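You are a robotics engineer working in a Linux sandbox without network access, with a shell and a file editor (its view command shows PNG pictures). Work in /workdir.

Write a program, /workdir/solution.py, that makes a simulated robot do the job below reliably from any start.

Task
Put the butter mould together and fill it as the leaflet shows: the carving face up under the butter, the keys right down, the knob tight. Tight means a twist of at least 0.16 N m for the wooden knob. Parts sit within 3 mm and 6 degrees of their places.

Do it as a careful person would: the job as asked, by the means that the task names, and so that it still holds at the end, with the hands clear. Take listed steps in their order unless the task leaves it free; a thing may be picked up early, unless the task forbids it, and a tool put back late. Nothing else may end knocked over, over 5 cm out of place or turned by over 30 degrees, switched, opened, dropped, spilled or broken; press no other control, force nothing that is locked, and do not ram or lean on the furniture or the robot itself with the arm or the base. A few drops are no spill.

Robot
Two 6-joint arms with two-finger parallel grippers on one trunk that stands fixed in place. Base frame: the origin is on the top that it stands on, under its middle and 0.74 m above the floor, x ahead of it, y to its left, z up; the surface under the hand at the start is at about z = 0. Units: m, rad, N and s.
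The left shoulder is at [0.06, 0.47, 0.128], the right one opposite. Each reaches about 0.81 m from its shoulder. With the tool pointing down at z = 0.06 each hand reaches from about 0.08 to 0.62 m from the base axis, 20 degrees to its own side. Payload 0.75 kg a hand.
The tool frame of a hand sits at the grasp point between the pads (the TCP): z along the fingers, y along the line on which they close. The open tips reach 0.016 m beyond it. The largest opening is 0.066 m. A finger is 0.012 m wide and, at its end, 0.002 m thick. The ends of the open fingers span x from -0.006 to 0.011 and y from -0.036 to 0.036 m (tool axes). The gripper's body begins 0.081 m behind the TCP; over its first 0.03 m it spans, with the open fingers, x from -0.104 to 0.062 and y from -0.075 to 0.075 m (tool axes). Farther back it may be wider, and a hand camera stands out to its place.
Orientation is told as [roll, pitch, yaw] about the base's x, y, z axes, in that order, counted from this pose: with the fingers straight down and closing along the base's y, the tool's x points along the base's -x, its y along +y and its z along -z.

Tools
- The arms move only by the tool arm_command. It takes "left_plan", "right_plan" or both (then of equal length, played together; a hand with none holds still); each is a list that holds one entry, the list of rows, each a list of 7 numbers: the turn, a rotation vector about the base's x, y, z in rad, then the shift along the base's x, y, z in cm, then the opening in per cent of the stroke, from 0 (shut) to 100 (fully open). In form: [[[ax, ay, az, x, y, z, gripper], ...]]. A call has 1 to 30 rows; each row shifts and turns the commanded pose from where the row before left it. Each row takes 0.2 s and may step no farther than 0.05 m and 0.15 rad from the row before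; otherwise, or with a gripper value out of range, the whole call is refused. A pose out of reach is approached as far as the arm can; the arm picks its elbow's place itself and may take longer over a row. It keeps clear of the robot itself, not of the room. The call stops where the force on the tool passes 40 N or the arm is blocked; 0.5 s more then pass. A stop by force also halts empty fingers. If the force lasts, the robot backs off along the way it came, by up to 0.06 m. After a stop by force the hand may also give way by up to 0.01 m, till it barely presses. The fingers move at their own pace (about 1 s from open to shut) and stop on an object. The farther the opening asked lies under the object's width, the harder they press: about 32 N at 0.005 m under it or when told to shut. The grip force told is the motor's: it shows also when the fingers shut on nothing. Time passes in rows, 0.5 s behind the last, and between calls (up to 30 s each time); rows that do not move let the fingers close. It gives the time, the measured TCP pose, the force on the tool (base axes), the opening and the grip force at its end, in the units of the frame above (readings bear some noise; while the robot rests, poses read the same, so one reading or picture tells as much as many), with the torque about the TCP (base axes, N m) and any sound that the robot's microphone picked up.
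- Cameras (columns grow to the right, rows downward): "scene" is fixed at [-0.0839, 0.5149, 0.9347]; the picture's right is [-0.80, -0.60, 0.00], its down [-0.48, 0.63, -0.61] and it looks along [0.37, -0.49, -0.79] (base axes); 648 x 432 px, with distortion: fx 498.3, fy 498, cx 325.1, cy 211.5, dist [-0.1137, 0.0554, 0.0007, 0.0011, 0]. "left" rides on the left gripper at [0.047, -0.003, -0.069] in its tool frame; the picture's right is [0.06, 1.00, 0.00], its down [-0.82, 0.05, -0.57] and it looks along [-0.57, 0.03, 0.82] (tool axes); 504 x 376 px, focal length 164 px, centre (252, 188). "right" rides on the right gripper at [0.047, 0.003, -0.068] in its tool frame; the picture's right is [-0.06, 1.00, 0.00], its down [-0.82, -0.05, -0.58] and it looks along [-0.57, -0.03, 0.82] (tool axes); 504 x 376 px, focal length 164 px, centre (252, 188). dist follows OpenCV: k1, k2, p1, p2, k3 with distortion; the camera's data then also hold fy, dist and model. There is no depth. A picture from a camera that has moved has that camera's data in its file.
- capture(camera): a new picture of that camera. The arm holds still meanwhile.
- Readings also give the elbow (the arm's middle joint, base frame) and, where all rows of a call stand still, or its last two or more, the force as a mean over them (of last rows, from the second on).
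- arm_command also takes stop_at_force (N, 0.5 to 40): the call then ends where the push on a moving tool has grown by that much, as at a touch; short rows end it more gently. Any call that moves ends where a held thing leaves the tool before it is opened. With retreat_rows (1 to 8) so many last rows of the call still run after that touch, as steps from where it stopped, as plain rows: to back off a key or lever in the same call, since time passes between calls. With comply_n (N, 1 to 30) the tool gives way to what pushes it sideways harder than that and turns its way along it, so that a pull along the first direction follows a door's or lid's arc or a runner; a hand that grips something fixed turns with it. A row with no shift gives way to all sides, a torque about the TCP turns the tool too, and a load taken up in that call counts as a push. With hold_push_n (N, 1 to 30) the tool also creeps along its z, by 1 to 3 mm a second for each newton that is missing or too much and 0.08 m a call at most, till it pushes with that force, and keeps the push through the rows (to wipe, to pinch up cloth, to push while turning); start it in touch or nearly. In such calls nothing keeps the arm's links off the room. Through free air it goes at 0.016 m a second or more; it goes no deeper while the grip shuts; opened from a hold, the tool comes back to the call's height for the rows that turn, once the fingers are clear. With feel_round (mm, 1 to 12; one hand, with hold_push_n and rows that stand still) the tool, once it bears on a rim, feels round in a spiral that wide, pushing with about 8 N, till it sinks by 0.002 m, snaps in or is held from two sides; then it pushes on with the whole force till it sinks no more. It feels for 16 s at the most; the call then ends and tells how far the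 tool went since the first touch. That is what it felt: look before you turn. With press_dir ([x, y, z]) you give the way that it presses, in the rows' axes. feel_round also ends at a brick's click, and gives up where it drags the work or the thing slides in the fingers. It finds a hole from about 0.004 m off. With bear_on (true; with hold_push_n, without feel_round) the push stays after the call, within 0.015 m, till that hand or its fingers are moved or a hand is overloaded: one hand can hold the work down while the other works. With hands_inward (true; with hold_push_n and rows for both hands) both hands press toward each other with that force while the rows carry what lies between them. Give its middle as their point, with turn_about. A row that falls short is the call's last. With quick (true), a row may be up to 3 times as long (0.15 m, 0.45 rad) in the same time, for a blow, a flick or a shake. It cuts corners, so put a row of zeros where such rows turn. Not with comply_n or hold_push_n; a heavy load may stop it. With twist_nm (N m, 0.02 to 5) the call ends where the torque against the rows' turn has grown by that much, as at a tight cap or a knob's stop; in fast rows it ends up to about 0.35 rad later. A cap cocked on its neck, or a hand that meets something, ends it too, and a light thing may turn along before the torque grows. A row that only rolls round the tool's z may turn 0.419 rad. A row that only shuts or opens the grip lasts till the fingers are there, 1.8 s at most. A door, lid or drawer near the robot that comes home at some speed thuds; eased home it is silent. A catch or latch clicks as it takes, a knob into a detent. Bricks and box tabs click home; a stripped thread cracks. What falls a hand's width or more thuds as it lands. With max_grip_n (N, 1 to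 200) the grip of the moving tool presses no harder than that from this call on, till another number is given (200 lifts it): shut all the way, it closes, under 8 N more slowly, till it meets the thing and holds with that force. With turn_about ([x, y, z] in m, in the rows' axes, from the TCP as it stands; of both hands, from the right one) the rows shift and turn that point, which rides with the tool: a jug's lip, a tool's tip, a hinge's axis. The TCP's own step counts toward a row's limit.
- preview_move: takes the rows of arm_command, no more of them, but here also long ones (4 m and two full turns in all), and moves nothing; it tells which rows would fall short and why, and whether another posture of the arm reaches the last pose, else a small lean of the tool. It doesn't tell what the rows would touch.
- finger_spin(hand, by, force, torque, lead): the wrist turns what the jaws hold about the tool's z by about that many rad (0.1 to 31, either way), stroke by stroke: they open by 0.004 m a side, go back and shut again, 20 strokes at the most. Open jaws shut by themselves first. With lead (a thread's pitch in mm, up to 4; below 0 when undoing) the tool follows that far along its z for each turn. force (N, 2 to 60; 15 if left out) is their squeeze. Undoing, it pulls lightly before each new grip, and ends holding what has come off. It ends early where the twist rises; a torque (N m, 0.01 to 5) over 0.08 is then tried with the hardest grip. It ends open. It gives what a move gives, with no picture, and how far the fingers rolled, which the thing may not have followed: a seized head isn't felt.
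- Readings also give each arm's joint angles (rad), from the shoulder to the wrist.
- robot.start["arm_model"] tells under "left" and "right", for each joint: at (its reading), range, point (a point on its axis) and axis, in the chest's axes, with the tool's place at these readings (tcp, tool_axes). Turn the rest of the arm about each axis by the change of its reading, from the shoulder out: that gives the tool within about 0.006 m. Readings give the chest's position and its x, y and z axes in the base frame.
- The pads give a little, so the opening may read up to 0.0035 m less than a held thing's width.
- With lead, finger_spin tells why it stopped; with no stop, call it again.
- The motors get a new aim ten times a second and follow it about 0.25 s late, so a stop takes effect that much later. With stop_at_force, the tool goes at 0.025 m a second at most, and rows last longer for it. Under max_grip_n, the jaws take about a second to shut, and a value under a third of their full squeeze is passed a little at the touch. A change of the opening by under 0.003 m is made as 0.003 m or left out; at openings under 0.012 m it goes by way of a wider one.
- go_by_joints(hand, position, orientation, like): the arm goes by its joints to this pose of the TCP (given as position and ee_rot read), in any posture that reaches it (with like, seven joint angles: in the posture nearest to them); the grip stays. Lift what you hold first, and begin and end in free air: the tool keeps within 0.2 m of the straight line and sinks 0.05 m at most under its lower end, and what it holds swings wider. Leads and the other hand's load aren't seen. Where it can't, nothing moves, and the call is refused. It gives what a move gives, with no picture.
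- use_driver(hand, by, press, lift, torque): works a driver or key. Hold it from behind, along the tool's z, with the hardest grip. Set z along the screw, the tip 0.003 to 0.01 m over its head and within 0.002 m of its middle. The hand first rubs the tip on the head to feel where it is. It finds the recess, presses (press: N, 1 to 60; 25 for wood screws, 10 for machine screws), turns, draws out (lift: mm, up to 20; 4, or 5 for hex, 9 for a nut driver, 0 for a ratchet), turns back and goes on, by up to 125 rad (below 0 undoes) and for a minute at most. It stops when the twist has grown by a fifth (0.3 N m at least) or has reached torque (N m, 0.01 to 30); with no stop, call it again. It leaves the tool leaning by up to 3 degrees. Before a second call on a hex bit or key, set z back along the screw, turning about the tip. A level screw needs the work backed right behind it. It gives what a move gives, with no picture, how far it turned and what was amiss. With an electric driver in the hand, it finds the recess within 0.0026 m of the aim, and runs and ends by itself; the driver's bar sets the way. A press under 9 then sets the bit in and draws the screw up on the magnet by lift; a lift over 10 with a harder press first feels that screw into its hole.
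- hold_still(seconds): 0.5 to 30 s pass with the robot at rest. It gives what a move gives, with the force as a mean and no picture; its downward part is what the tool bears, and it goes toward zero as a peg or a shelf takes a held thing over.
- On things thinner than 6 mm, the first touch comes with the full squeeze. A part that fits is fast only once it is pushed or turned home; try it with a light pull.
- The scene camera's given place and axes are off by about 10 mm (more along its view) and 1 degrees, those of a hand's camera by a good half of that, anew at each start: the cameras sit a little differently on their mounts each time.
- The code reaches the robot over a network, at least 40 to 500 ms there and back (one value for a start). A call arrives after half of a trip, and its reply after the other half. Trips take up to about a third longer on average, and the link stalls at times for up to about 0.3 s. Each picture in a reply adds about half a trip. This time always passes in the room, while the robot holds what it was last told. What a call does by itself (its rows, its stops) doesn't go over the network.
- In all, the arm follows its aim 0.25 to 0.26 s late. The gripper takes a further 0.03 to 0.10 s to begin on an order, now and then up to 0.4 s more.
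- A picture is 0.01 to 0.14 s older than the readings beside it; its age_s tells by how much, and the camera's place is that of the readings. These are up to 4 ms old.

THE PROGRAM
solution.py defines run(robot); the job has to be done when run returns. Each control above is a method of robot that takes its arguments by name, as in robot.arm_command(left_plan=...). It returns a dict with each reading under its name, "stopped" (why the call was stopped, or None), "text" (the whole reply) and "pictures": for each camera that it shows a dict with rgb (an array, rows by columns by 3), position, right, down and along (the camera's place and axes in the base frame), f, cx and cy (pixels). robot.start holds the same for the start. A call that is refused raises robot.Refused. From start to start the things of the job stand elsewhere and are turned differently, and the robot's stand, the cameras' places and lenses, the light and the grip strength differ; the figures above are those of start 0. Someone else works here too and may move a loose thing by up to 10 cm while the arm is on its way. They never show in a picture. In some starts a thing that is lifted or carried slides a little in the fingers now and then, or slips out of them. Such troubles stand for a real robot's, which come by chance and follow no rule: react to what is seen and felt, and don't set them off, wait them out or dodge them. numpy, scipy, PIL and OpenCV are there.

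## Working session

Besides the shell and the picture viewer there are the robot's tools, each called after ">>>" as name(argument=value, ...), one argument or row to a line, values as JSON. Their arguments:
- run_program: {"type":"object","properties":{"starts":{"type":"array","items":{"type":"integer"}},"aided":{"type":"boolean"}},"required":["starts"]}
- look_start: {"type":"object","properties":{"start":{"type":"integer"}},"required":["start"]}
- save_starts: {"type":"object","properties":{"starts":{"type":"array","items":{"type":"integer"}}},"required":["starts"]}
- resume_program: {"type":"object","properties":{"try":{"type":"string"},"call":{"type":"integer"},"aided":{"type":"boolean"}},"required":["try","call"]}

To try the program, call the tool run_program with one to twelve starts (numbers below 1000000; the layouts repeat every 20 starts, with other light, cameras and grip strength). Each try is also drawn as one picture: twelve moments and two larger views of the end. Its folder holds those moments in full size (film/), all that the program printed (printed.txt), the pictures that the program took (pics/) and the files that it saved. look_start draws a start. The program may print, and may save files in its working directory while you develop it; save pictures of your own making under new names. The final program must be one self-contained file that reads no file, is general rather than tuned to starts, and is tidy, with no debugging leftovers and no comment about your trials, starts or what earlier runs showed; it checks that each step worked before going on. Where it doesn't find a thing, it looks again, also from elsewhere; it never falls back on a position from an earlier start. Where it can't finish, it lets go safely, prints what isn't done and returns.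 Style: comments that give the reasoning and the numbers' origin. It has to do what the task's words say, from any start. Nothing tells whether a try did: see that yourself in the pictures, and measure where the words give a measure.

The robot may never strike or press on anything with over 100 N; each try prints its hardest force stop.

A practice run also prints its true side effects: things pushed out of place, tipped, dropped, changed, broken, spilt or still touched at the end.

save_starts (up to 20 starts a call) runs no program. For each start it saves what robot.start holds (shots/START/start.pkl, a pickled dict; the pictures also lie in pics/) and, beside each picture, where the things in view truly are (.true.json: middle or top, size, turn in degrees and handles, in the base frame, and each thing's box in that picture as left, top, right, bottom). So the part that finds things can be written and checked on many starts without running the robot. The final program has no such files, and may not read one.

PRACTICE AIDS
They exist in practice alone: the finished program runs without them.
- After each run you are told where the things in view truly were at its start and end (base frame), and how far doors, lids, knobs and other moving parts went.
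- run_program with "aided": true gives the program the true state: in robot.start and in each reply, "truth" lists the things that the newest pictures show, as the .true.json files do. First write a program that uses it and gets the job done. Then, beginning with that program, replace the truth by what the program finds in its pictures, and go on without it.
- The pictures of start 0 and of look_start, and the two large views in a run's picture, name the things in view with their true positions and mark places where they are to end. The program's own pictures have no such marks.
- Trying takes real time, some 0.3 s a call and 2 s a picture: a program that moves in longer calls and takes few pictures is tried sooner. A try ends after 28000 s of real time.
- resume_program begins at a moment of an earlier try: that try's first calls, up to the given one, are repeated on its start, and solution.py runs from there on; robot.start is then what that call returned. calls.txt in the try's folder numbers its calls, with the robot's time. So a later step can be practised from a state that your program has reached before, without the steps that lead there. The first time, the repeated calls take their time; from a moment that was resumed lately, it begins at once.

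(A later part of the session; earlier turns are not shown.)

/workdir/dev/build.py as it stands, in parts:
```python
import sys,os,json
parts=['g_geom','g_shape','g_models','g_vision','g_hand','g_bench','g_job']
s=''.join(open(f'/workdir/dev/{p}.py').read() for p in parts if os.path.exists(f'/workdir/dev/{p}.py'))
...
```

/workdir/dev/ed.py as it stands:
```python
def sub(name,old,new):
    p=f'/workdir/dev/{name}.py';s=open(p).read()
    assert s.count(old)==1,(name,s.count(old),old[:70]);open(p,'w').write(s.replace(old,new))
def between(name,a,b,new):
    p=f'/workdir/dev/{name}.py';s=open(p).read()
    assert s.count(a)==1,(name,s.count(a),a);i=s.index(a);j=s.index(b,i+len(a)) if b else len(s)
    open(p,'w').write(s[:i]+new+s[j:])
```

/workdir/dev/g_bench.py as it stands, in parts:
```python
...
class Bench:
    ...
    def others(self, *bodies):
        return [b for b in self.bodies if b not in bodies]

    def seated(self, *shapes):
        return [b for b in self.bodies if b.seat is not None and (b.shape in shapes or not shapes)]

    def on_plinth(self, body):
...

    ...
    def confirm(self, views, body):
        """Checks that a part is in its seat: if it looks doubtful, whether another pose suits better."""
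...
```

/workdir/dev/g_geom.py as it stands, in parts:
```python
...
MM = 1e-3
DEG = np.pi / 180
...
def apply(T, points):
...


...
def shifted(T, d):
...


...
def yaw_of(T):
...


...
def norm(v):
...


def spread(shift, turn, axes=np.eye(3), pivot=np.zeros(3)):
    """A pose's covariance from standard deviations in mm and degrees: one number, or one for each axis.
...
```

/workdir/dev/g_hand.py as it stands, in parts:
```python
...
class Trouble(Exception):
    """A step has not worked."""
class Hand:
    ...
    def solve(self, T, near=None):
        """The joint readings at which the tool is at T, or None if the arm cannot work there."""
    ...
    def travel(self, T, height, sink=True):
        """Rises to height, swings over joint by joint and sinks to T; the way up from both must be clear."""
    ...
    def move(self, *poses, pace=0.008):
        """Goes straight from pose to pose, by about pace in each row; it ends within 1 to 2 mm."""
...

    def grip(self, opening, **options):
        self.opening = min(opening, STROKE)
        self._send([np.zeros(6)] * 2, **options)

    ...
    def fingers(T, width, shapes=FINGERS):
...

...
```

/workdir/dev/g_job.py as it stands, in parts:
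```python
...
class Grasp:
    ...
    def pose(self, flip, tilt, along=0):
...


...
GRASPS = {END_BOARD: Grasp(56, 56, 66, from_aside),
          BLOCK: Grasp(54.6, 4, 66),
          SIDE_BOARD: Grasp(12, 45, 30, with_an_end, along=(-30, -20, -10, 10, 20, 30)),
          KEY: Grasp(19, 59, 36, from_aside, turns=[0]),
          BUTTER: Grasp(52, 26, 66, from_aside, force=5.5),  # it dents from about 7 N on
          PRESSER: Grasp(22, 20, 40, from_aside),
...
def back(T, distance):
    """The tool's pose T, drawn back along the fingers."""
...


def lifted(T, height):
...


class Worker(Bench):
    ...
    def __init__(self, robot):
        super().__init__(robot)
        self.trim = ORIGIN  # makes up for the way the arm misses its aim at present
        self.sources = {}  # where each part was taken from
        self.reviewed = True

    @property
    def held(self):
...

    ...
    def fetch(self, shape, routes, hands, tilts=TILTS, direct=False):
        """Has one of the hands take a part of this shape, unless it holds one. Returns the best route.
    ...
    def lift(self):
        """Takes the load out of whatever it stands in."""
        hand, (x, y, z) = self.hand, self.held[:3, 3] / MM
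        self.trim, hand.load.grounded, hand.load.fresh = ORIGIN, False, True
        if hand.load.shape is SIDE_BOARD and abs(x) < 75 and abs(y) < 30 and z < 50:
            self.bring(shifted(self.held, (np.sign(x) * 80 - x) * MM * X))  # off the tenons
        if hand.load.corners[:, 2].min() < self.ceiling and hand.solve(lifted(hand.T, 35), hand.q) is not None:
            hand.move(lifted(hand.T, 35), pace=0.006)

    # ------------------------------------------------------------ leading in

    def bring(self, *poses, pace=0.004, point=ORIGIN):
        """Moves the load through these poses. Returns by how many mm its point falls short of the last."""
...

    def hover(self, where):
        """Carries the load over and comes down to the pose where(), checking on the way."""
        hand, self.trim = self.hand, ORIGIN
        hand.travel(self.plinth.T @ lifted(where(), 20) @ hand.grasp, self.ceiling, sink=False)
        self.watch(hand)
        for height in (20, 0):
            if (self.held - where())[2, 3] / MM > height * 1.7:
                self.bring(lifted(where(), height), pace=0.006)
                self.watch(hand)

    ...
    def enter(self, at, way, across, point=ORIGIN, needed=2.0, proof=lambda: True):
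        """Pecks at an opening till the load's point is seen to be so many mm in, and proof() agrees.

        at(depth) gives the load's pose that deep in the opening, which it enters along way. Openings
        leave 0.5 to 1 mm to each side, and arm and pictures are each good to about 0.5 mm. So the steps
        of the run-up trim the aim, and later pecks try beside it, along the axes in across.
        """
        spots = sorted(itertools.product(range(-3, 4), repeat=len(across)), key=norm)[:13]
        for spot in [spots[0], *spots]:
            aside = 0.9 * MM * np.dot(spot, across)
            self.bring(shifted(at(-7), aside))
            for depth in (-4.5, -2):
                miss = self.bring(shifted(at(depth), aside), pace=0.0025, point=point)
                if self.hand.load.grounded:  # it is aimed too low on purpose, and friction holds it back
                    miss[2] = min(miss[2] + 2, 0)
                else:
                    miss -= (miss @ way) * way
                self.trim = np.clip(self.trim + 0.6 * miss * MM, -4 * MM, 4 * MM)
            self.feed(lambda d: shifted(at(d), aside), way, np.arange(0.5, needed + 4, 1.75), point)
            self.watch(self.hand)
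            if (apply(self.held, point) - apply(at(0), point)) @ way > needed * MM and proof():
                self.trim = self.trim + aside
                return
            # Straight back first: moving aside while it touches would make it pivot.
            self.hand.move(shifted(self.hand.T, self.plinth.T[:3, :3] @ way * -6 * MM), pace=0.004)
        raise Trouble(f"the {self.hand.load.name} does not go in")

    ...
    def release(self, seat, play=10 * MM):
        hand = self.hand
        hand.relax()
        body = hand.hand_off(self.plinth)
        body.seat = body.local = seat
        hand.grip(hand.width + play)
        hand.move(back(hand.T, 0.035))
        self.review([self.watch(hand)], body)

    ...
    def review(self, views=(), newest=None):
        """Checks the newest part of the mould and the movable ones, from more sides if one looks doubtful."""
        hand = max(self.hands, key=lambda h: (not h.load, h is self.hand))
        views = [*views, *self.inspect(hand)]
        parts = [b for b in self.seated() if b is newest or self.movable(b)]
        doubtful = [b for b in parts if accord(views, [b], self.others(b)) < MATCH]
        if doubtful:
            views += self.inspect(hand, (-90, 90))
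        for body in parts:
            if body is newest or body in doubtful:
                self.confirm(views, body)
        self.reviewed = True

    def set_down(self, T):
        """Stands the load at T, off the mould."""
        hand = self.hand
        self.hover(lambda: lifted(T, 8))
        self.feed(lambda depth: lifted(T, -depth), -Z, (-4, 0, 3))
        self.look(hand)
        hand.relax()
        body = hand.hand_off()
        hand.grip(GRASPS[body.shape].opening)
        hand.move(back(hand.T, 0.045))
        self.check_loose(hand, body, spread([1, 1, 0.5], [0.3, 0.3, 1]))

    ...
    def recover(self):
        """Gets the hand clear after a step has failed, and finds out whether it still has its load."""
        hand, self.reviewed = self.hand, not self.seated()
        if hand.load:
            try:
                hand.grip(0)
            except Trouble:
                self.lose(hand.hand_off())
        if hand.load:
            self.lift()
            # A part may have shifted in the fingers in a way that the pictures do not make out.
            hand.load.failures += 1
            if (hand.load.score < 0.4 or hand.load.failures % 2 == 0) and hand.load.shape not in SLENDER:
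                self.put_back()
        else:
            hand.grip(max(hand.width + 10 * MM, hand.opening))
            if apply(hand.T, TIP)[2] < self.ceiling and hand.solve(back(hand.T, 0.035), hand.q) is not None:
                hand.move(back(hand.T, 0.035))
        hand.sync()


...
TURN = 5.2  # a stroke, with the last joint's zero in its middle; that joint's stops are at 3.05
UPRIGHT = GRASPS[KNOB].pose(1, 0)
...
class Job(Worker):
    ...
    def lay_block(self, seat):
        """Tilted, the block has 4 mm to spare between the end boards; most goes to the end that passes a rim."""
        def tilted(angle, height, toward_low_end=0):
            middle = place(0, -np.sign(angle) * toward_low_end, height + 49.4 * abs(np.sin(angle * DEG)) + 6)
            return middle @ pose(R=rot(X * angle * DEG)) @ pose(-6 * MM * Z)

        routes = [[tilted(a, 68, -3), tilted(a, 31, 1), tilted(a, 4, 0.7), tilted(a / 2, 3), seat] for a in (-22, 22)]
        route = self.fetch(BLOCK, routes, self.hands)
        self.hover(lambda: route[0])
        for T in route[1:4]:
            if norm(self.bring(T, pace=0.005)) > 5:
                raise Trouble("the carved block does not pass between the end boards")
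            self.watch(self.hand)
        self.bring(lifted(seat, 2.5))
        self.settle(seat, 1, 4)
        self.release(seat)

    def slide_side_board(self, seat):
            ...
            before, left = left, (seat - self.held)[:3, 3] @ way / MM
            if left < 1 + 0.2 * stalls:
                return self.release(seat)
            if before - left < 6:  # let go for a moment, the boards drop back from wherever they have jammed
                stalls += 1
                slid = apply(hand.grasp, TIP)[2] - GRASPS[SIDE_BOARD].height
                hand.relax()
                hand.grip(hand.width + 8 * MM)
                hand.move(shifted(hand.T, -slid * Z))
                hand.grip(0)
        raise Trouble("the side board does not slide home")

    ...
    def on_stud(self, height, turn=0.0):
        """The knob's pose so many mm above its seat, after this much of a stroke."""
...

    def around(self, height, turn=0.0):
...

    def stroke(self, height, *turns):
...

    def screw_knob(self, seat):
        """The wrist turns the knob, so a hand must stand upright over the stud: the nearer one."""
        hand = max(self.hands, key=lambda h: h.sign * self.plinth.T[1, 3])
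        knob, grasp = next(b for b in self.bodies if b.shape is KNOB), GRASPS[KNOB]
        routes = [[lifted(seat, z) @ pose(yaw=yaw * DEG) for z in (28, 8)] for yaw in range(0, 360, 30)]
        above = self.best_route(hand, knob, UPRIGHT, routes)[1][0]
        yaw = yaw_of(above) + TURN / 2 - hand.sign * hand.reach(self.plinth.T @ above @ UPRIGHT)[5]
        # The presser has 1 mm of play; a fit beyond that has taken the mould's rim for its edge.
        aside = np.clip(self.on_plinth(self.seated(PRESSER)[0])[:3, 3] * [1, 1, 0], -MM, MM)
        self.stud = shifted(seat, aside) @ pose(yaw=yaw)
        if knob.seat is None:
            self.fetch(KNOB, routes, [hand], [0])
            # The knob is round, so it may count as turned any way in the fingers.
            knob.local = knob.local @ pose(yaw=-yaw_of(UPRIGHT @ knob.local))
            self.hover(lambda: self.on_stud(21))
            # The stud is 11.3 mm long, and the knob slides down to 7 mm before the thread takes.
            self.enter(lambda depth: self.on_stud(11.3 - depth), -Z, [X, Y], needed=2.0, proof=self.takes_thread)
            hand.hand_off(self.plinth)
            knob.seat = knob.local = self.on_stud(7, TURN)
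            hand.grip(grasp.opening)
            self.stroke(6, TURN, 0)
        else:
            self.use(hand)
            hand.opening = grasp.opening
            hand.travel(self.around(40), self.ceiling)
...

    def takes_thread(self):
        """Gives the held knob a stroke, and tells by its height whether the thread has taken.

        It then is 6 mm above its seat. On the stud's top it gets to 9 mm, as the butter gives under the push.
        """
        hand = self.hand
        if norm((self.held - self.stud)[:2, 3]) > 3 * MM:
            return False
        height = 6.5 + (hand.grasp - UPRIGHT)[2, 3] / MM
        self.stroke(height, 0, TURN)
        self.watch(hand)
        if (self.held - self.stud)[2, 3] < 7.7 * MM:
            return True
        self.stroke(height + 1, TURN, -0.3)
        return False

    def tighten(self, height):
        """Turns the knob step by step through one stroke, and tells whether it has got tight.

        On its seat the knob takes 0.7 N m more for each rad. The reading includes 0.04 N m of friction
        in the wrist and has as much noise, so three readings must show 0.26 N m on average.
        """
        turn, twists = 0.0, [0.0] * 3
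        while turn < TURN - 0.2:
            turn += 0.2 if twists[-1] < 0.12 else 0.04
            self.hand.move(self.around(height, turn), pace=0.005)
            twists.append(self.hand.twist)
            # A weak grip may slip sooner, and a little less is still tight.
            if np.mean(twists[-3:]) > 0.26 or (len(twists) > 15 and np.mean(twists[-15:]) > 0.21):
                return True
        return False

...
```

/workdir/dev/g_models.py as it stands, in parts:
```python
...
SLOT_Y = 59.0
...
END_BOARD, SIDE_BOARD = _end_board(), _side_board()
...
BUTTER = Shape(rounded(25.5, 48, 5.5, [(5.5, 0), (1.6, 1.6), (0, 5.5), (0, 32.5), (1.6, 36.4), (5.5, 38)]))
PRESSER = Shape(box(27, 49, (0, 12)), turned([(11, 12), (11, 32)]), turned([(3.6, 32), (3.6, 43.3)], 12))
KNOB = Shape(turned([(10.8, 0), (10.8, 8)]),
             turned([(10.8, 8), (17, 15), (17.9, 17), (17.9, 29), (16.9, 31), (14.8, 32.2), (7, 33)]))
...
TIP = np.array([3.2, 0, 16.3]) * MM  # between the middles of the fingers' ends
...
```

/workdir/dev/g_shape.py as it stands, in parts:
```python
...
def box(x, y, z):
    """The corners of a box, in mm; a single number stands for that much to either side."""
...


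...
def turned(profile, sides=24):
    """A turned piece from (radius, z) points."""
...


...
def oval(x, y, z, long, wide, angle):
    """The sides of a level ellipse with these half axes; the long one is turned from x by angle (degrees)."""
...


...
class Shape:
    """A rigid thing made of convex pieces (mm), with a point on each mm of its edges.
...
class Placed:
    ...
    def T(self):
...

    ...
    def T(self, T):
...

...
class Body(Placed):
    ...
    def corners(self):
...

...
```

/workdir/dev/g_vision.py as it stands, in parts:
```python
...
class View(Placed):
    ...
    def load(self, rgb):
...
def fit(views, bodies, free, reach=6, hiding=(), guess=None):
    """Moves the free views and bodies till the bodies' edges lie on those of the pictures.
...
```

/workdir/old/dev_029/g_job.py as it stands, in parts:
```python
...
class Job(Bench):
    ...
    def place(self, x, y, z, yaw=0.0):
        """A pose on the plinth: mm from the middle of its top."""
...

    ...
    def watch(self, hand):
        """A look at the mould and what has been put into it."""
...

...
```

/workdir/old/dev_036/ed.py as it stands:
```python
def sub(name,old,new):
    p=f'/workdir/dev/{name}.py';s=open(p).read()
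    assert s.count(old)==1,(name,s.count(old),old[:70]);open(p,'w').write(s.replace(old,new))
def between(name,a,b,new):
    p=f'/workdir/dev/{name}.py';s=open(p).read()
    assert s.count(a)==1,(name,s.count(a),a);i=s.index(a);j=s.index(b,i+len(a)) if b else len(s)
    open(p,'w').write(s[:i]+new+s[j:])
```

```bash
cd /workdir && cp -r dev old/dev_037 && python3 - <<'E'
exec(open('/workdir/dev/ed.py').read())
# --- retreats that never fail for lack of reach
sub('g_hand','''    def grip(self, opening, **options):''','''    def shift(self, step, pace=0.008):
        """Moves straight by step, or by as much of it as the arm reaches."""
        for share in (1, 0.75, 0.5, 0.25):
            if self.solve(shifted(self.T, share * step), self.q) is not None:
                return self.move(shifted(self.T, share * step), pace=pace)

    def back_off(self, distance=0.035):
        self.shift(-distance * self.T[:3, 2])

    def grip(self, opening, **options):''')
sub('g_job','''            self.bring(shifted(self.held, (np.sign(x) * 80 - x) * MM * X))  # off the tenons
        if hand.load.corners[:, 2].min() < self.ceiling and hand.solve(lifted(hand.T, 35), hand.q) is not None:
            hand.move(lifted(hand.T, 35), pace=0.006)
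''','''            self.bring(shifted(self.held, (np.sign(x) * 80 - x) * MM * X))  # off the tenons
        if hand.load.shape is END_BOARD and abs(x) < 10 and abs(abs(y) - SLOT_Y) < 5 and z < 0:
            self.bring(place(x, y, z + 1, yaw_of(self.held)))  # leaning, it would wedge in its slot
        if hand.load.corners[:, 2].min() < self.ceiling:
            hand.shift(35 * MM * Z, pace=0.006)
''')
sub('g_job','''        hand, (x, y, z) = self.hand, self.held[:3, 3] / MM
''','''        hand, (x, y, z) = self.hand, (self.held - place(0, 0, 0))[:3, 3] / MM
''')
sub('g_job','abs(y) < 30 and z < 50:','abs(y) < 30 and z < 28:')
sub('g_job','''        hand.grip(hand.width + play)
        hand.move(back(hand.T, 0.035))
''','''        hand.grip(hand.width + play)
        hand.back_off()
''')
sub('g_job','hand.move(back(hand.T, 0.045))','hand.back_off(0.045)')
sub('g_job','''            if apply(hand.T, TIP)[2] < self.ceiling and hand.solve(back(hand.T, 0.035), hand.q) is not None:
                hand.move(back(hand.T, 0.035))
''','''            if apply(hand.T, TIP)[2] < self.ceiling:
                hand.back_off()
''')
sub('g_job','''                hand.move(back(hand.T, 0.035))
                return self.review''','''                hand.back_off()
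                return self.review''')
sub('g_job','self.hand.move(shifted(self.hand.T, self.plinth.T[:3, :3] @ way * -6 * MM), pace=0.004)','self.hand.shift(self.plinth.T[:3, :3] @ way * -6 * MM, pace=0.004)')
sub('g_job','hand.move(shifted(hand.T, -slid * Z))','hand.shift(-slid * Z)')
# --- trim
sub('g_job','''                self.trim = np.clip(self.trim + 0.6 * miss * MM, -4 * MM, 4 * MM)
''','''                self.allow_for(miss * MM)
''')
sub('g_job','''    def hover(self, where):''','''    def allow_for(self, miss):
        """Trims later aims by a part of a miss, since not all of it comes again."""
        self.trim = np.clip(self.trim + 0.6 * miss, -4 * MM, 4 * MM)

    def hover(self, where):''')
sub('g_job','''        for T in route[1:4]:
            if norm''','''        for here, T in zip(route, route[1:4]):
            self.allow_for((here - self.held)[:3, 3] * [1, 1, 0])
            if norm''')
# --- stud
sub('g_models','''PRESSER = Shape(box(27, 49, (0, 12)), turned([(11, 12), (11, 32)]), turned([(3.6, 32), (3.6, 43.3)], 12))
''','''_BOSS = turned([(11, 12), (11, 32)]), turned([(3.6, 32), (3.6, 43.3)], 12)  # the presser's, with its stud
_FEET = oval(0, 0, 12, 11.2, 11.2, 0) + oval(0, 0, 32, 3.7, 3.7, 0)
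PRESSER, BOSS = Shape(box(27, 49, (0, 12)), *_BOSS, marks=_FEET), Shape(*_BOSS, marks=_FEET)
''')
between('g_job','''    def screw_knob(self, seat):''','''            # The stud is 11.3 mm long''','''    def find_stud(self, seat):
        """The presser has 2 mm of play. Its edges are easily taken for the mould's, so only its boss is fitted."""
        presser = self.seated(PRESSER)[0]
        boss = Body(BOSS, self.plinth.T @ presser.seat)
        fit(self.views, [boss], {boss: spread([1, 1, 0.3], 0.1)}, 3, self.others(presser, self.hand.load))
        return shifted(seat, self.on_plinth(boss)[:3, 3] * [1, 1, 0])

    def screw_knob(self, seat):
        """The wrist turns the knob, so a hand must stand upright over the stud: the one that stretches less."""
        knob, grasp = next(b for b in self.bodies if b.shape is KNOB), GRASPS[KNOB]
        routes = [[lifted(seat, z) @ pose(yaw=yaw * DEG) for z in (28, 8)] for yaw in range(0, 360, 30)]
        postures = [(h.solve(self.plinth.T @ T @ UPRIGHT), h, T) for h in self.hands for T, _ in routes]
        if all(q is None for q, _, _ in postures):
            raise Trouble("no hand reaches over the stud")
        q, hand, above = max(postures, key=lambda p: 0 if p[0] is None else p[0][2])
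        start = pose(yaw=yaw_of(above) + TURN / 2 - hand.sign * q[5])
        self.stud = self.find_stud(seat) @ start
        if knob.seat is None:
            self.fetch(KNOB, routes, [hand], [0])
            # The knob is round, so it may count as turned any way in the fingers.
            knob.local = knob.local @ pose(yaw=-yaw_of(UPRIGHT @ knob.local))
            hand.travel(self.around(36), self.ceiling, sink=False)
            self.views.append(self.watch(hand))
            self.stud = self.find_stud(seat) @ start
            self.hover(lambda: self.on_stud(21))
''')
sub('g_job','''        self.reviewed = True

    @property''','''        self.reviewed, self.views = True, []  # whether the mould has been checked, and in which views

    @property''')
sub('g_job','''                self.confirm(views, body)
        self.reviewed = True
''','''                self.confirm(views, body)
        self.reviewed, self.views = True, views
''')
sub('g_job','needed=2.0, proof=self.takes_thread','needed=2.5, proof=self.takes_thread')
between('g_job','''    def takes_thread(self):''','''    def tighten''','''    def takes_thread(self):
        """Gives the held knob a stroke, and tells by its place whether the thread has taken.

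        It then is 6 mm above its seat. On the stud's top it gets to 8 mm, as the butter gives under the push.
        """
        hand = self.hand
        if norm((self.held - self.stud)[:2, 3]) > 3 * MM:
            return False
        height = 6.5 + (hand.grasp - UPRIGHT)[2, 3] / MM
        self.stroke(height, 0, TURN)
        self.watch(hand)
        off = (self.held - self.stud)[:3, 3] / MM
        if off[2] < 7.3 and norm(off[:2]) < 2.8:
            return True
        self.stroke(height + 1, TURN, -0.3)
        return False

''')
E
grep -n "back(" dev/g_job.py; python3 dev/build.py x_dev troubles=7; cat dev/build.py
```

```text
46:def back(T, distance):
91:            return self.strain(hand, [*poses, back(poses[-1], 0.03)], GRASPS[body.shape].width + 8 * MM, body)
102:            return self.strain(hand, [T, back(T, STANDOFF), lifted(T, 40)], grasp.opening, body)
143:            self.put_back()
156:        hand.travel(back(body.T @ G, STANDOFF), self.ceiling)
158:        hand.move(back(body.T @ G, 0.025))
291:    def put_back(self):
311:                self.put_back()
587:            self.put_back()
2008 lines
import sys,os,json
parts=['g_geom','g_shape','g_models','g_vision','g_hand','g_bench','g_job']
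s=''.join(open(f'/workdir/dev/{p}.py').read() for p in parts if os.path.exists(f'/workdir/dev/{p}.py'))
cfg={}
for a in sys.argv[1:]:
    if '=' in a:
        k,v=a.split('=');cfg[k]=int(v) if v.lstrip('-').isdigit() else v
    else: s+='\n\n'+open(f'/workdir/dev/{a}.py').read()
s=s.replace("CFG = json.load(open('/workdir/dev/cfg.json')) if os.path.exists('/workdir/dev/cfg.json') else {}",f'CFG = {cfg!r}')
open('/workdir/solution.py','w').write(s);compile(s,'solution.py','exec');print(s.count('\n'),'lines')
```

>>> run_program(
  starts=[40,41,42,46,49,54,76,58,59,50,52,45],
  aided=true,
)

```text
start 40: the program ran to its end; ended at 1284 s after 631 calls; force stops 0; side effects: none; picture: runs/038_start40/film.png
truly, at the start (base frame, m): mould plinth middle [0.335, -0.085, 0.011], turned -90.0 degrees; end board middle [0.302, 0.15, 0.045], turned -90.0 degrees; side board middle [0.262, 0.28, 0.041], turned -90.0 degrees; end board middle [0.157, 0.078, 0.035], turned -81.0 degrees; side board middle [0.347, 0.28, 0.041], turned -90.0 degrees; walnut key middle [0.25, -0.255, 0.046], turned -90.0 degrees; walnut key middle [0.25, -0.315, 0.046], turned -90.0 degrees; walnut key middle [0.25, -0.375, 0.046], turned -90.0 degrees; walnut key middle [0.25, -0.435, 0.046], turned -90.0 degrees; carved block middle [0.497, 0.34, 0.016], turned -54.0 degrees; butter block middle [0.365, -0.295, 0.029], turned -90.0 degrees; presser plate middle [0.462, -0.497, 0.032], turned -163.0 degrees; wooden knob middle [0.472, -0.36, 0.027], turned -90.0 degrees; mould board middle [0.362, 0.21, 0.011], turned -90.0 degrees; butter mould leaflet middle [0.638, -0.063, 0.133], turned -90.0 degrees; butter board middle [0.362, -0.38, 0.016], turned -90.0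 degrees
truly, at the end (base frame, m): mould plinth middle [0.335, -0.085, 0.011], turned -90.0 degrees; end board middle [0.335, -0.143, 0.049], turned -91.0 degrees; side board middle [0.371, -0.084, 0.053], turned -91.0 degrees; end board middle [0.336, -0.025, 0.049], turned -91.0 degrees; side board middle [0.3, -0.083, 0.053], turned -91.0 degrees; walnut key middle [0.387, -0.025, 0.066], turned -91.0 degrees; walnut key middle [0.285, -0.024, 0.066], turned 89.0 degrees; walnut key middle [0.386, -0.143, 0.066], turned -91.0 degrees; walnut key middle [0.284, -0.142, 0.066], turned 89.0 degrees; carved block middle [0.336, -0.084, 0.028], turned 89.0 degrees; butter block middle [0.334, -0.084, 0.053], turned -91.0 degrees; presser plate middle [0.336, -0.083, 0.094], turned 88.0 degrees; wooden knob middle [0.336, -0.083, 0.121], turned -151.0 degrees; butter board middle [0.362, -0.38, 0.016], turned -90.0 degrees; mould board middle [0.362, 0.21, 0.011], turned -90.0 degrees
The mould is together and filled, and the knob is tight.
0:survey@0 1:end@43 2:end@76 3:carved@107 4:side@136 5:side@218 6:key@273 7:key@314 8:key@356 9:key@397 10:butter@439 11:presser@474 12:knob@509 13:end@630 t 1284 cpu 198

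start 41: the simulator could not run this start; take another

start 42: the program ran to its end; ended at 1513 s after 746 calls; force stops 0; side effects: none; picture: runs/038_start42/film.png
truly, at the start (base frame, m): mould plinth middle [0.335, 0.015, 0.011], turned -90.0 degrees; end board middle [0.305, 0.32, 0.045], turned 179.0 degrees; side board middle [0.262, 0.38, 0.041], turned -90.0 degrees; end board middle [0.302, 0.18, 0.045], turned -90.0 degrees; side board middle [0.347, 0.38, 0.041], turned -90.0 degrees; walnut key middle [0.251, -0.155, 0.046], turned -90.0 degrees; walnut key middle [0.25, -0.215, 0.046], turned -90.0 degrees; walnut key middle [0.25, -0.275, 0.046], turned -90.0 degrees; walnut key middle [0.25, -0.335, 0.046], turned -90.0 degrees; carved block middle [0.481, 0.382, 0.016], turned -48.0 degrees; butter block middle [0.365, -0.195, 0.029], turned -90.0 degrees; presser plate middle [0.459, -0.379, 0.032], turned -164.0 degrees; wooden knob middle [0.44, -0.26, 0.027], turned 25.0 degrees; butter board middle [0.362, -0.28, 0.016], turned -90.0 degrees; mould board middle [0.362, 0.31, 0.011], turned -90.0 degrees; butter mould leaflet middle [0.635, 0.015, 0.133], turned -90.0 degrees
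truly, at the end (base frame, m): mould plinth middle [0.334, 0.014, 0.011], turned -90.0 degrees; end board middle [0.335, 0.073, 0.049], turned -91.0 degrees; side board middle [0.369, 0.013, 0.053], turned -91.0 degrees; end board middle [0.333, -0.045, 0.049], turned -91.0 degrees; side board middle [0.299, 0.014, 0.053], turned -91.0 degrees; walnut key middle [0.386, 0.072, 0.066], turned -91.0 degrees; walnut key middle [0.284, 0.073, 0.066], turned 89.0 degrees; walnut key middle [0.384, -0.047, 0.066], turned -91.0 degrees; walnut key middle [0.283, -0.045, 0.066], turned 89.0 degrees; presser plate middle [0.334, 0.013, 0.094], turned -93.0 degrees; wooden knob middle [0.334, 0.013, 0.121], turned -150.0 degrees; mould board middle [0.361, 0.31, 0.011], turned -90.0 degrees; butter board middle [0.361, -0.28, 0.016], turned -90.0 degrees
Trouble: the end board is not in its seat.
The mould is together and filled, and the knob is tight.
0:survey@0 1:end@43 2:end@76 3:carved@109 ! 4:review@145 5:end@147 6:side@187 7:side@254 8:key@309 9:key@351 10:key@393 11:key@434 12:butter@476 13:presser@509 14:knob@541 15:end@745 t 1512 cpu 213

start 46: the program ran to its end; ended at 1295 s after 709 calls; force stops 0; side effects: none; picture: runs/038_start46/film.png
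truly, at the start (base frame, m): mould plinth middle [0.335, 0.015, 0.011], turned -90.0 degrees; end board middle [0.302, 0.25, 0.045], turned -90.0 degrees; side board middle [0.262, 0.38, 0.041], turned -90.0 degrees; end board middle [0.302, 0.18, 0.045], turned -90.0 degrees; side board middle [0.347, 0.38, 0.041], turned -90.0 degrees; walnut key middle [0.251, -0.155, 0.046], turned -90.0 degrees; walnut key middle [0.25, -0.215, 0.046], turned -90.0 degrees; walnut key middle [0.25, -0.275, 0.046], turned -90.0 degrees; walnut key middle [0.25, -0.335, 0.046], turned -90.0 degrees; carved block middle [0.506, 0.388, 0.016], turned -148.0 degrees; butter block middle [0.428, -0.164, 0.029], turned -71.0 degrees; presser plate middle [0.502, -0.345, 0.032], turned 24.0 degrees; wooden knob middle [0.472, -0.26, 0.027], turned -90.0 degrees; butter board middle [0.362, -0.28, 0.016], turned -90.0 degrees; mould board middle [0.362, 0.31, 0.011], turned -90.0 degrees; butter mould leaflet middle [0.635, 0.015, 0.133], turned -90.0 degrees
truly, at the end (base frame, m): mould plinth middle [0.331, 0.016, 0.011], turned -89.0 degrees; end board middle [0.332, -0.043, 0.049], turned -89.0 degrees; side board middle [0.365, 0.016, 0.053], turned -89.0 degrees; end board middle [0.33, 0.075, 0.049], turned -89.0 degrees; side board middle [0.296, 0.015, 0.053], turned -89.0 degrees; walnut key middle [0.381, 0.075, 0.066], turned -89.0 degrees; walnut key middle [0.28, 0.074, 0.066], turned 90.0 degrees; walnut key middle [0.382, -0.042, 0.066], turned -89.0 degrees; walnut key middle [0.281, -0.044, 0.066], turned 91.0 degrees; presser plate middle [0.331, 0.016, 0.094], turned 89.0 degrees; wooden knob middle [0.331, 0.016, 0.121], turned 91.0 degrees; butter board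 middle [0.362, -0.28, 0.016], turned -90.0 degrees; mould board middle [0.361, 0.31, 0.011], turned -90.0 degrees
Trouble: the left arm was stopped in row 8 (left hand): the held thing left the tool; the commanded pose is now the measured one.
The mould is together and filled, and the knob is tight.
0:survey@0 1:end@43 2:end@76 3:carved@108 ! 4:search@122 5:review@130 6:carved@132 7:side@161 8:side@247 9:key@330 10:key@372 11:key@414 12:key@455 13:butter@497 14:presser@530 15:knob@564 16:end@708 t 1295 cpu 211

start 49: the program ran to its end; ended at 1251 s after 636 calls; force stops 0; side effects: none; picture: runs/038_start49/film.png
truly, at the start (base frame, m): mould plinth middle [0.335, -0.085, 0.011], turned -90.0 degrees; end board middle [0.302, 0.15, 0.045], turned -90.0 degrees; side board middle [0.262, 0.28, 0.041], turned -90.0 degrees; end board middle [0.22, 0.358, 0.045], turned 173.0 degrees; side board middle [0.347, 0.28, 0.041], turned -90.0 degrees; walnut key middle [0.251, -0.255, 0.046], turned -90.0 degrees; walnut key middle [0.25, -0.315, 0.046], turned -90.0 degrees; walnut key middle [0.25, -0.375, 0.046], turned -90.0 degrees; walnut key middle [0.25, -0.435, 0.046], turned -90.0 degrees; carved block middle [0.455, 0.205, 0.016], turned -96.0 degrees; butter block middle [0.464, -0.269, 0.029], turned 92.0 degrees; presser plate middle [0.328, -0.543, 0.032], turned -115.0 degrees; wooden knob middle [0.386, -0.362, 0.027], turned 60.0 degrees; mould board middle [0.362, 0.21, 0.011], turned -90.0 degrees; butter board middle [0.362, -0.38, 0.016], turned -90.0 degrees; butter mould leaflet middle [0.635, -0.085, 0.133], turned -90.0 degrees
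truly, at the end (base frame, m): mould plinth middle [0.332, -0.081, 0.011], turned -90.0 degrees; end board middle [0.333, -0.139, 0.049], turned -90.0 degrees; side board middle [0.368, -0.08, 0.053], turned 90.0 degrees; end board middle [0.332, -0.021, 0.049], turned 90.0 degrees; side board middle [0.297, -0.08, 0.053], turned -90.0 degrees; walnut key middle [0.383, -0.021, 0.066], turned -90.0 degrees; walnut key middle [0.282, -0.021, 0.066], turned 90.0 degrees; walnut key middle [0.384, -0.139, 0.066], turned -90.0 degrees; walnut key middle [0.282, -0.139, 0.066], turned 90.0 degrees; carved block middle [0.333, -0.08, 0.028], turned -90.0 degrees; butter block middle [0.33, -0.08, 0.053], turned 89.0 degrees; presser plate middle [0.333, -0.079, 0.094], turned -91.0 degrees; wooden knob middle [0.333, -0.079, 0.121], turned -3.0 degrees; butter board middle [0.362, -0.38, 0.016], turned -90.0 degrees; mould board middle [0.362, 0.21, 0.011], turned -90.0 degrees
The mould is together and filled, and the knob is tight.
0:survey@0 1:end@43 2:end@75 3:carved@107 4:side@135 5:side@219 6:key@277 7:key@319 8:key@361 9:key@402 10:butter@445 11:presser@478 12:knob@513 13:end@635 t 1251 cpu 194

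start 54: the program ran to its end; ended at 1343 s after 666 calls; force stops 0; side effects: none; picture: runs/038_start54/film.png
truly, at the start (base frame, m): mould plinth middle [0.335, -0.085, 0.011], turned -90.0 degrees; end board middle [0.302, 0.15, 0.045], turned -90.0 degrees; side board middle [0.262, 0.28, 0.041], turned -90.0 degrees; end board middle [0.213, 0.063, 0.045], turned -86.0 degrees; side board middle [0.347, 0.28, 0.041], turned -90.0 degrees; walnut key middle [0.251, -0.255, 0.046], turned -90.0 degrees; walnut key middle [0.25, -0.315, 0.046], turned -90.0 degrees; walnut key middle [0.25, -0.375, 0.046], turned -90.0 degrees; walnut key middle [0.25, -0.435, 0.046], turned -90.0 degrees; carved block middle [0.452, 0.179, 0.016], turned -149.0 degrees; butter block middle [0.386, -0.299, 0.029], turned 28.0 degrees; presser plate middle [0.467, -0.463, 0.032], turned -109.0 degrees; wooden knob middle [0.472, -0.36, 0.027], turned -90.0 degrees; butter board middle [0.362, -0.38, 0.016], turned -90.0 degrees; mould board middle [0.362, 0.21, 0.011], turned -90.0 degrees; butter mould leaflet middle [0.635, -0.085, 0.133], turned -90.0 degrees
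truly, at the end (base frame, m): mould plinth middle [0.336, -0.088, 0.011], turned -89.0 degrees; end board middle [0.337, -0.147, 0.049], turned -89.0 degrees; side board middle [0.371, -0.087, 0.053], turned -89.0 degrees; end board middle [0.336, -0.029, 0.049], turned -89.0 degrees; side board middle [0.302, -0.088, 0.053], turned -89.0 degrees; walnut key middle [0.386, -0.029, 0.066], turned -89.0 degrees; walnut key middle [0.285, -0.03, 0.066], turned 91.0 degrees; walnut key middle [0.388, -0.146, 0.066], turned -90.0 degrees; walnut key middle [0.287, -0.147, 0.066], turned 91.0 degrees; carved block middle [0.337, -0.088, 0.028], turned 90.0 degrees; butter block middle [0.338, -0.088, 0.053], turned 89.0 degrees; presser plate middle [0.336, -0.088, 0.094], turned -90.0 degrees; wooden knob middle [0.336, -0.088, 0.121], turned -148.0 degrees; butter board middle [0.361, -0.38, 0.016], turned -90.0 degrees; mould board middle [0.362, 0.21, 0.011], turned -90.0 degrees
Trouble: the butter is not where it was.
The mould is together and filled, and the knob is tight.
0:survey@0 1:end@43 2:end@84 3:carved@116 4:side@146 5:side@220 6:key@292 7:key@334 8:key@376 9:key@417 10:butter@460 ! 11:search@468 12:review@475 13:butter@477 14:presser@510 15:knob@544 16:end@665 t 1343 cpu 202

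start 76: the program ran to its end; ended at 1201 s after 646 calls; force stops 0; side effects: none; picture: runs/038_start76/film.png
truly, at the start (base frame, m): mould plinth middle [0.335, 0.065, 0.011], turned -90.0 degrees; end board middle [0.302, 0.3, 0.045], turned -90.0 degrees; side board middle [0.262, 0.43, 0.041], turned -90.0 degrees; end board middle [0.302, 0.23, 0.045], turned -90.0 degrees; side board middle [0.347, 0.43, 0.041], turned -90.0 degrees; walnut key middle [0.251, -0.105, 0.046], turned -90.0 degrees; walnut key middle [0.25, -0.165, 0.046], turned -90.0 degrees; walnut key middle [0.25, -0.225, 0.046], turned -90.0 degrees; walnut key middle [0.25, -0.285, 0.046], turned -90.0 degrees; carved block middle [0.486, 0.485, 0.016], turned -4.0 degrees; butter block middle [0.355, -0.134, 0.029], turned 77.0 degrees; presser plate middle [0.404, -0.332, 0.032], turned 173.0 degrees; wooden knob middle [0.472, -0.21, 0.027], turned -90.0 degrees; mould board middle [0.362, 0.36, 0.011], turned -90.0 degrees; butter board middle [0.362, -0.23, 0.016], turned -90.0 degrees; butter mould leaflet middle [0.635, 0.065, 0.133], turned -90.0 degrees
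truly, at the end (base frame, m): mould plinth middle [0.336, 0.063, 0.011], turned -90.0 degrees; end board middle [0.335, 0.004, 0.049], turned -90.0 degrees; side board middle [0.37, 0.062, 0.053], turned -90.0 degrees; end board middle [0.336, 0.122, 0.049], turned -90.0 degrees; side board middle [0.301, 0.063, 0.053], turned -90.0 degrees; walnut key middle [0.285, 0.122, 0.066], turned 90.0 degrees; walnut key middle [0.386, 0.004, 0.066], turned -90.0 degrees; walnut key middle [0.387, 0.122, 0.066], turned -90.0 degrees; walnut key middle [0.285, 0.003, 0.066], turned 90.0 degrees; presser plate middle [0.335, 0.062, 0.094], turned -92.0 degrees; wooden knob middle [0.335, 0.062, 0.121], turned 166.0 degrees; mould board middle [0.362, 0.36, 0.011], turned -90.0 degrees; butter board middle [0.362, -0.23, 0.016], turned -90.0 degrees
The mould is together and filled, and the knob is tight.
0:survey@0 1:end@43 2:end@76 3:carved@108 4:side@136 5:side@194 6:key@252 7:key@294 8:key@336 9:key@376 10:butter@417 11:presser@450 12:knob@482 13:end@645 t 1201 cpu 201

start 58: the program ran to its end; ended at 1357 s after 697 calls; force stops 0; side effects: none; picture: runs/038_start58/film.png
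truly, at the start (base frame, m): mould plinth middle [0.335, 0.015, 0.011], turned -90.0 degrees; end board middle [0.302, 0.25, 0.045], turned -90.0 degrees; side board middle [0.262, 0.38, 0.041], turned -90.0 degrees; end board middle [0.302, 0.18, 0.045], turned -90.0 degrees; side board middle [0.347, 0.38, 0.041], turned -90.0 degrees; walnut key middle [0.251, -0.155, 0.046], turned -90.0 degrees; walnut key middle [0.25, -0.215, 0.046], turned -90.0 degrees; walnut key middle [0.25, -0.275, 0.046], turned -90.0 degrees; walnut key middle [0.25, -0.335, 0.046], turned -90.0 degrees; carved block middle [0.49, 0.342, 0.016], turned 102.0 degrees; butter block middle [0.425, -0.164, 0.029], turned -2.0 degrees; presser plate middle [0.401, -0.341, 0.032], turned -94.0 degrees; wooden knob middle [0.472, -0.26, 0.027], turned -90.0 degrees; butter board middle [0.362, -0.28, 0.016], turned -90.0 degrees; mould board middle [0.362, 0.31, 0.011], turned -90.0 degrees; butter mould leaflet middle [0.635, 0.015, 0.133], turned -90.0 degrees
truly, at the end (base frame, m): mould plinth middle [0.335, 0.014, 0.011], turned -90.0 degrees; end board middle [0.335, -0.045, 0.049], turned -91.0 degrees; side board middle [0.37, 0.013, 0.053], turned -91.0 degrees; end board middle [0.336, 0.073, 0.049], turned -91.0 degrees; side board middle [0.301, 0.015, 0.053], turned -91.0 degrees; walnut key middle [0.387, 0.072, 0.066], turned -91.0 degrees; walnut key middle [0.286, 0.074, 0.066], turned 89.0 degrees; walnut key middle [0.386, -0.046, 0.066], turned -91.0 degrees; walnut key middle [0.284, -0.045, 0.066], turned 89.0 degrees; presser plate middle [0.336, 0.014, 0.094], turned -92.0 degrees; wooden knob middle [0.336, 0.014, 0.121], turned 96.0 degrees; mould board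 middle [0.362, 0.31, 0.011], turned -90.0 degrees; butter board middle [0.362, -0.28, 0.016], turned -90.0 degrees
The mould is together and filled, and the knob is tight.
0:survey@0 1:end@43 2:end@75 3:carved@123 4:side@151 5:side@215 6:key@305 7:key@347 8:key@389 9:key@430 10:butter@472 11:presser@505 12:knob@536 13:end@696 t 1357 cpu 205

start 59: the simulator could not run this start; take another

start 50: the simulator could not run this start; take another

start 52: the simulator could not run this start; take another

start 45: the program ran to its end; ended at 1262 s after 644 calls; force stops 0; side effects: none; picture: runs/038_start45/film.png
truly, at the start (base frame, m): mould plinth middle [0.335, 0.015, 0.011], turned -90.0 degrees; end board middle [0.301, 0.412, 0.045], turned 2.0 degrees; side board middle [0.262, 0.38, 0.041], turned -90.0 degrees; end board middle [0.302, 0.18, 0.045], turned -90.0 degrees; side board middle [0.347, 0.38, 0.041], turned -90.0 degrees; walnut key middle [0.251, -0.155, 0.046], turned -90.0 degrees; walnut key middle [0.25, -0.215, 0.046], turned -90.0 degrees; walnut key middle [0.25, -0.275, 0.046], turned -90.0 degrees; walnut key middle [0.25, -0.335, 0.046], turned -90.0 degrees; carved block middle [0.482, 0.341, 0.016], turned 61.0 degrees; butter block middle [0.472, -0.088, 0.027], turned 88.0 degrees; presser plate middle [0.385, -0.388, 0.032], turned -15.0 degrees; wooden knob middle [0.472, -0.26, 0.027], turned -90.0 degrees; butter board middle [0.362, -0.28, 0.016], turned -90.0 degrees; mould board middle [0.362, 0.31, 0.011], turned -90.0 degrees; butter mould leaflet middle [0.635, 0.015, 0.133], turned -90.0 degrees
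truly, at the end (base frame, m): mould plinth middle [0.333, 0.02, 0.011], turned -89.0 degrees; end board middle [0.333, 0.079, 0.049], turned -90.0 degrees; side board middle [0.368, 0.02, 0.053], turned -90.0 degrees; end board middle [0.333, -0.039, 0.049], turned -90.0 degrees; side board middle [0.298, 0.02, 0.053], turned -90.0 degrees; walnut key middle [0.384, 0.08, 0.066], turned -90.0 degrees; walnut key middle [0.282, 0.079, 0.066], turned 90.0 degrees; walnut key middle [0.384, -0.039, 0.066], turned -90.0 degrees; walnut key middle [0.283, -0.039, 0.066], turned 90.0 degrees; butter block middle [0.331, 0.02, 0.053], turned 90.0 degrees; presser plate middle [0.333, 0.021, 0.094], turned 89.0 degrees; wooden knob middle [0.333, 0.021, 0.121], turned 109.0 degrees; mould board middle [0.362, 0.31, 0.011], turned -90.0 degrees; butter board middle [0.362, -0.28, 0.016], turned -90.0 degrees
The mould is together and filled, and the knob is tight.
0:survey@0 1:end@43 2:end@76 3:carved@116 4:side@145 5:side@221 6:key@276 7:key@327 8:key@369 9:key@410 10:butter@451 11:presser@484 12:knob@519 13:end@643 t 1262 cpu 208
```

```bash
cd /workdir; ls -la runs | tail -16; for s in 41 59 50 52; do ls -la runs/038_start$s 2>&1 | head; done; df -h /workdir | tail -1; free -m; du -sh runs; for r in runs/038*; do echo $r; grep -a "thread\|TROUBLE" $r/log.txt | cut -c1-170; done
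```

```text
drwxr-xr-x   4 agent agent 4096 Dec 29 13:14 037_start33
drwxr-xr-x   4 agent agent 4096 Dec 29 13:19 037_start34
drwxr-xr-x   4 agent agent 4096 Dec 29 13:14 037_start35
drwxr-xr-x   4 agent agent 4096 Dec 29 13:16 037_start37
drwxr-xr-x   4 agent agent 4096 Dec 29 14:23 038_start40
drwxr-xr-x   4 agent agent 4096 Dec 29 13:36 038_start41
drwxr-xr-x   4 agent agent 4096 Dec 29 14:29 038_start42
drwxr-xr-x   4 agent agent 4096 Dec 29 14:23 038_start45
drwxr-xr-x   4 agent agent 4096 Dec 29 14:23 038_start46
drwxr-xr-x   4 agent agent 4096 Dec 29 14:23 038_start49
drwxr-xr-x   4 agent agent 4096 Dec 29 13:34 038_start50
drwxr-xr-x   4 agent agent 4096 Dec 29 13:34 038_start52
drwxr-xr-x   4 agent agent 4096 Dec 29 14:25 038_start54
drwxr-xr-x   4 agent agent 4096 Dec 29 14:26 038_start58
drwxr-xr-x   4 agent agent 4096 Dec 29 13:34 038_start59
drwxr-xr-x   4 agent agent 4096 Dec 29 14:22 038_start76
total 160
drwxr-xr-x   4 agent agent  4096 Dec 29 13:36 .
drwxr-xr-x 120 agent agent  4096 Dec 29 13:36 ..
drwxr-xr-x   2 agent agent 36864 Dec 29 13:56 .link
drwxr-xr-x   2 agent agent 12288 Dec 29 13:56 pics
-rw-r--r--   1 agent agent     0 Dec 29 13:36 printed.txt
-rw-r--r--   1 agent agent 99781 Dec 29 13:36 solution.py
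total 156
drwxr-xr-x   4 agent agent  4096 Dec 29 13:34 .
drwxr-xr-x 120 agent agent  4096 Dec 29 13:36 ..
drwxr-xr-x   2 agent agent 32768 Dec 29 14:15 .link
drwxr-xr-x   2 agent agent 12288 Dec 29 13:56 pics
-rw-r--r--   1 agent agent     0 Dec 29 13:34 printed.txt
-rw-r--r--   1 agent agent 99781 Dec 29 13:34 solution.py
total 160
drwxr-xr-x   4 agent agent  4096 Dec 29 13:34 .
drwxr-xr-x 120 agent agent  4096 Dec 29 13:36 ..
drwxr-xr-x   2 agent agent 36864 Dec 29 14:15 .link
drwxr-xr-x   2 agent agent 12288 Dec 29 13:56 pics
-rw-r--r--   1 agent agent     0 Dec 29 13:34 printed.txt
-rw-r--r--   1 agent agent 99781 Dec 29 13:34 solution.py
total 168
drwxr-xr-x   4 agent agent  4096 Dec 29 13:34 .
drwxr-xr-x 120 agent agent  4096 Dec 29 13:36 ..
drwxr-xr-x   2 agent agent 36864 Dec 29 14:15 .link
drwxr-xr-x   2 agent agent 16384 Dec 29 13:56 pics
-rw-r--r--   1 agent agent   131 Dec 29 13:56 printed.txt
-rw-r--r--   1 agent agent 99781 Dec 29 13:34 solution.py
/dev/vda        252G   15G   67G  18% /
               total        used        free      shared  buff/cache   available
Mem:            3984         324        3708          13         151        3660
Swap:              0           0           0
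12G	runs
runs/038_start40
[537 1006s] thread True [0.78 0.27 5.94] [('presser', [0.337, -0.083, 0.094]), ('wooden', [0.337, -0.083, 0.127])]
runs/038_start41
runs/038_start42
[143 323s] TROUBLE the end board is not in its seat
[626 1188s] thread True [-0.18  0.17  5.85] [('presser', [0.333, 0.014, 0.095]), ('wooden', [0.333, 0.014, 0.128])]
runs/038_start45
[570 1039s] thread True [ 0.7  -1.1   6.51] [('presser', [0.333, 0.02, 0.094]), ('wooden', [0.333, 0.02, 0.127])]
runs/038_start46
[119 248s] TROUBLE the left arm was stopped in row 8 (left hand): the held thing left the tool; the commanded pose is now the measured one
[615 1039s] thread True [ 0.43 -1.37  6.18] [('presser', [0.331, 0.015, 0.094]), ('wooden', [0.331, 0.015, 0.127])]
runs/038_start49
[541 978s] thread True [-0.41  0.96  6.76] [('presser', [0.333, -0.08, 0.094]), ('wooden', [0.333, -0.08, 0.127])]
runs/038_start50
runs/038_start52
runs/038_start54
[465 846s] TROUBLE the butter is not where it was
[572 1070s] thread True [-0.18  0.07  6.11] [('presser', [0.337, -0.087, 0.094]), ('wooden', [0.337, -0.087, 0.127])]
runs/038_start58
[589 1060s] thread False [-0.18 -1.21  5.7 ] [('presser', [0.336, 0.012, 0.098]), ('wooden', [0.336, 0.012, 0.131])]
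[601 1085s] thread True [ 0.61 -1.2   6.88] [('presser', [0.337, 0.012, 0.095]), ('wooden', [0.337, 0.012, 0.129])]
runs/038_start59
runs/038_start76
[543 926s] thread True [ 1.19 -0.41  6.83] [('presser', [0.335, 0.062, 0.093]), ('wooden', [0.336, 0.061, 0.128])]grep: runs/038_start41/log.txt: No such file or directory
grep: runs/038_start50/log.txt: No such file or directory
grep: runs/038_start52/log.txt: No such file or directory
grep: runs/038_start59/log.txt: No such file or directory
```

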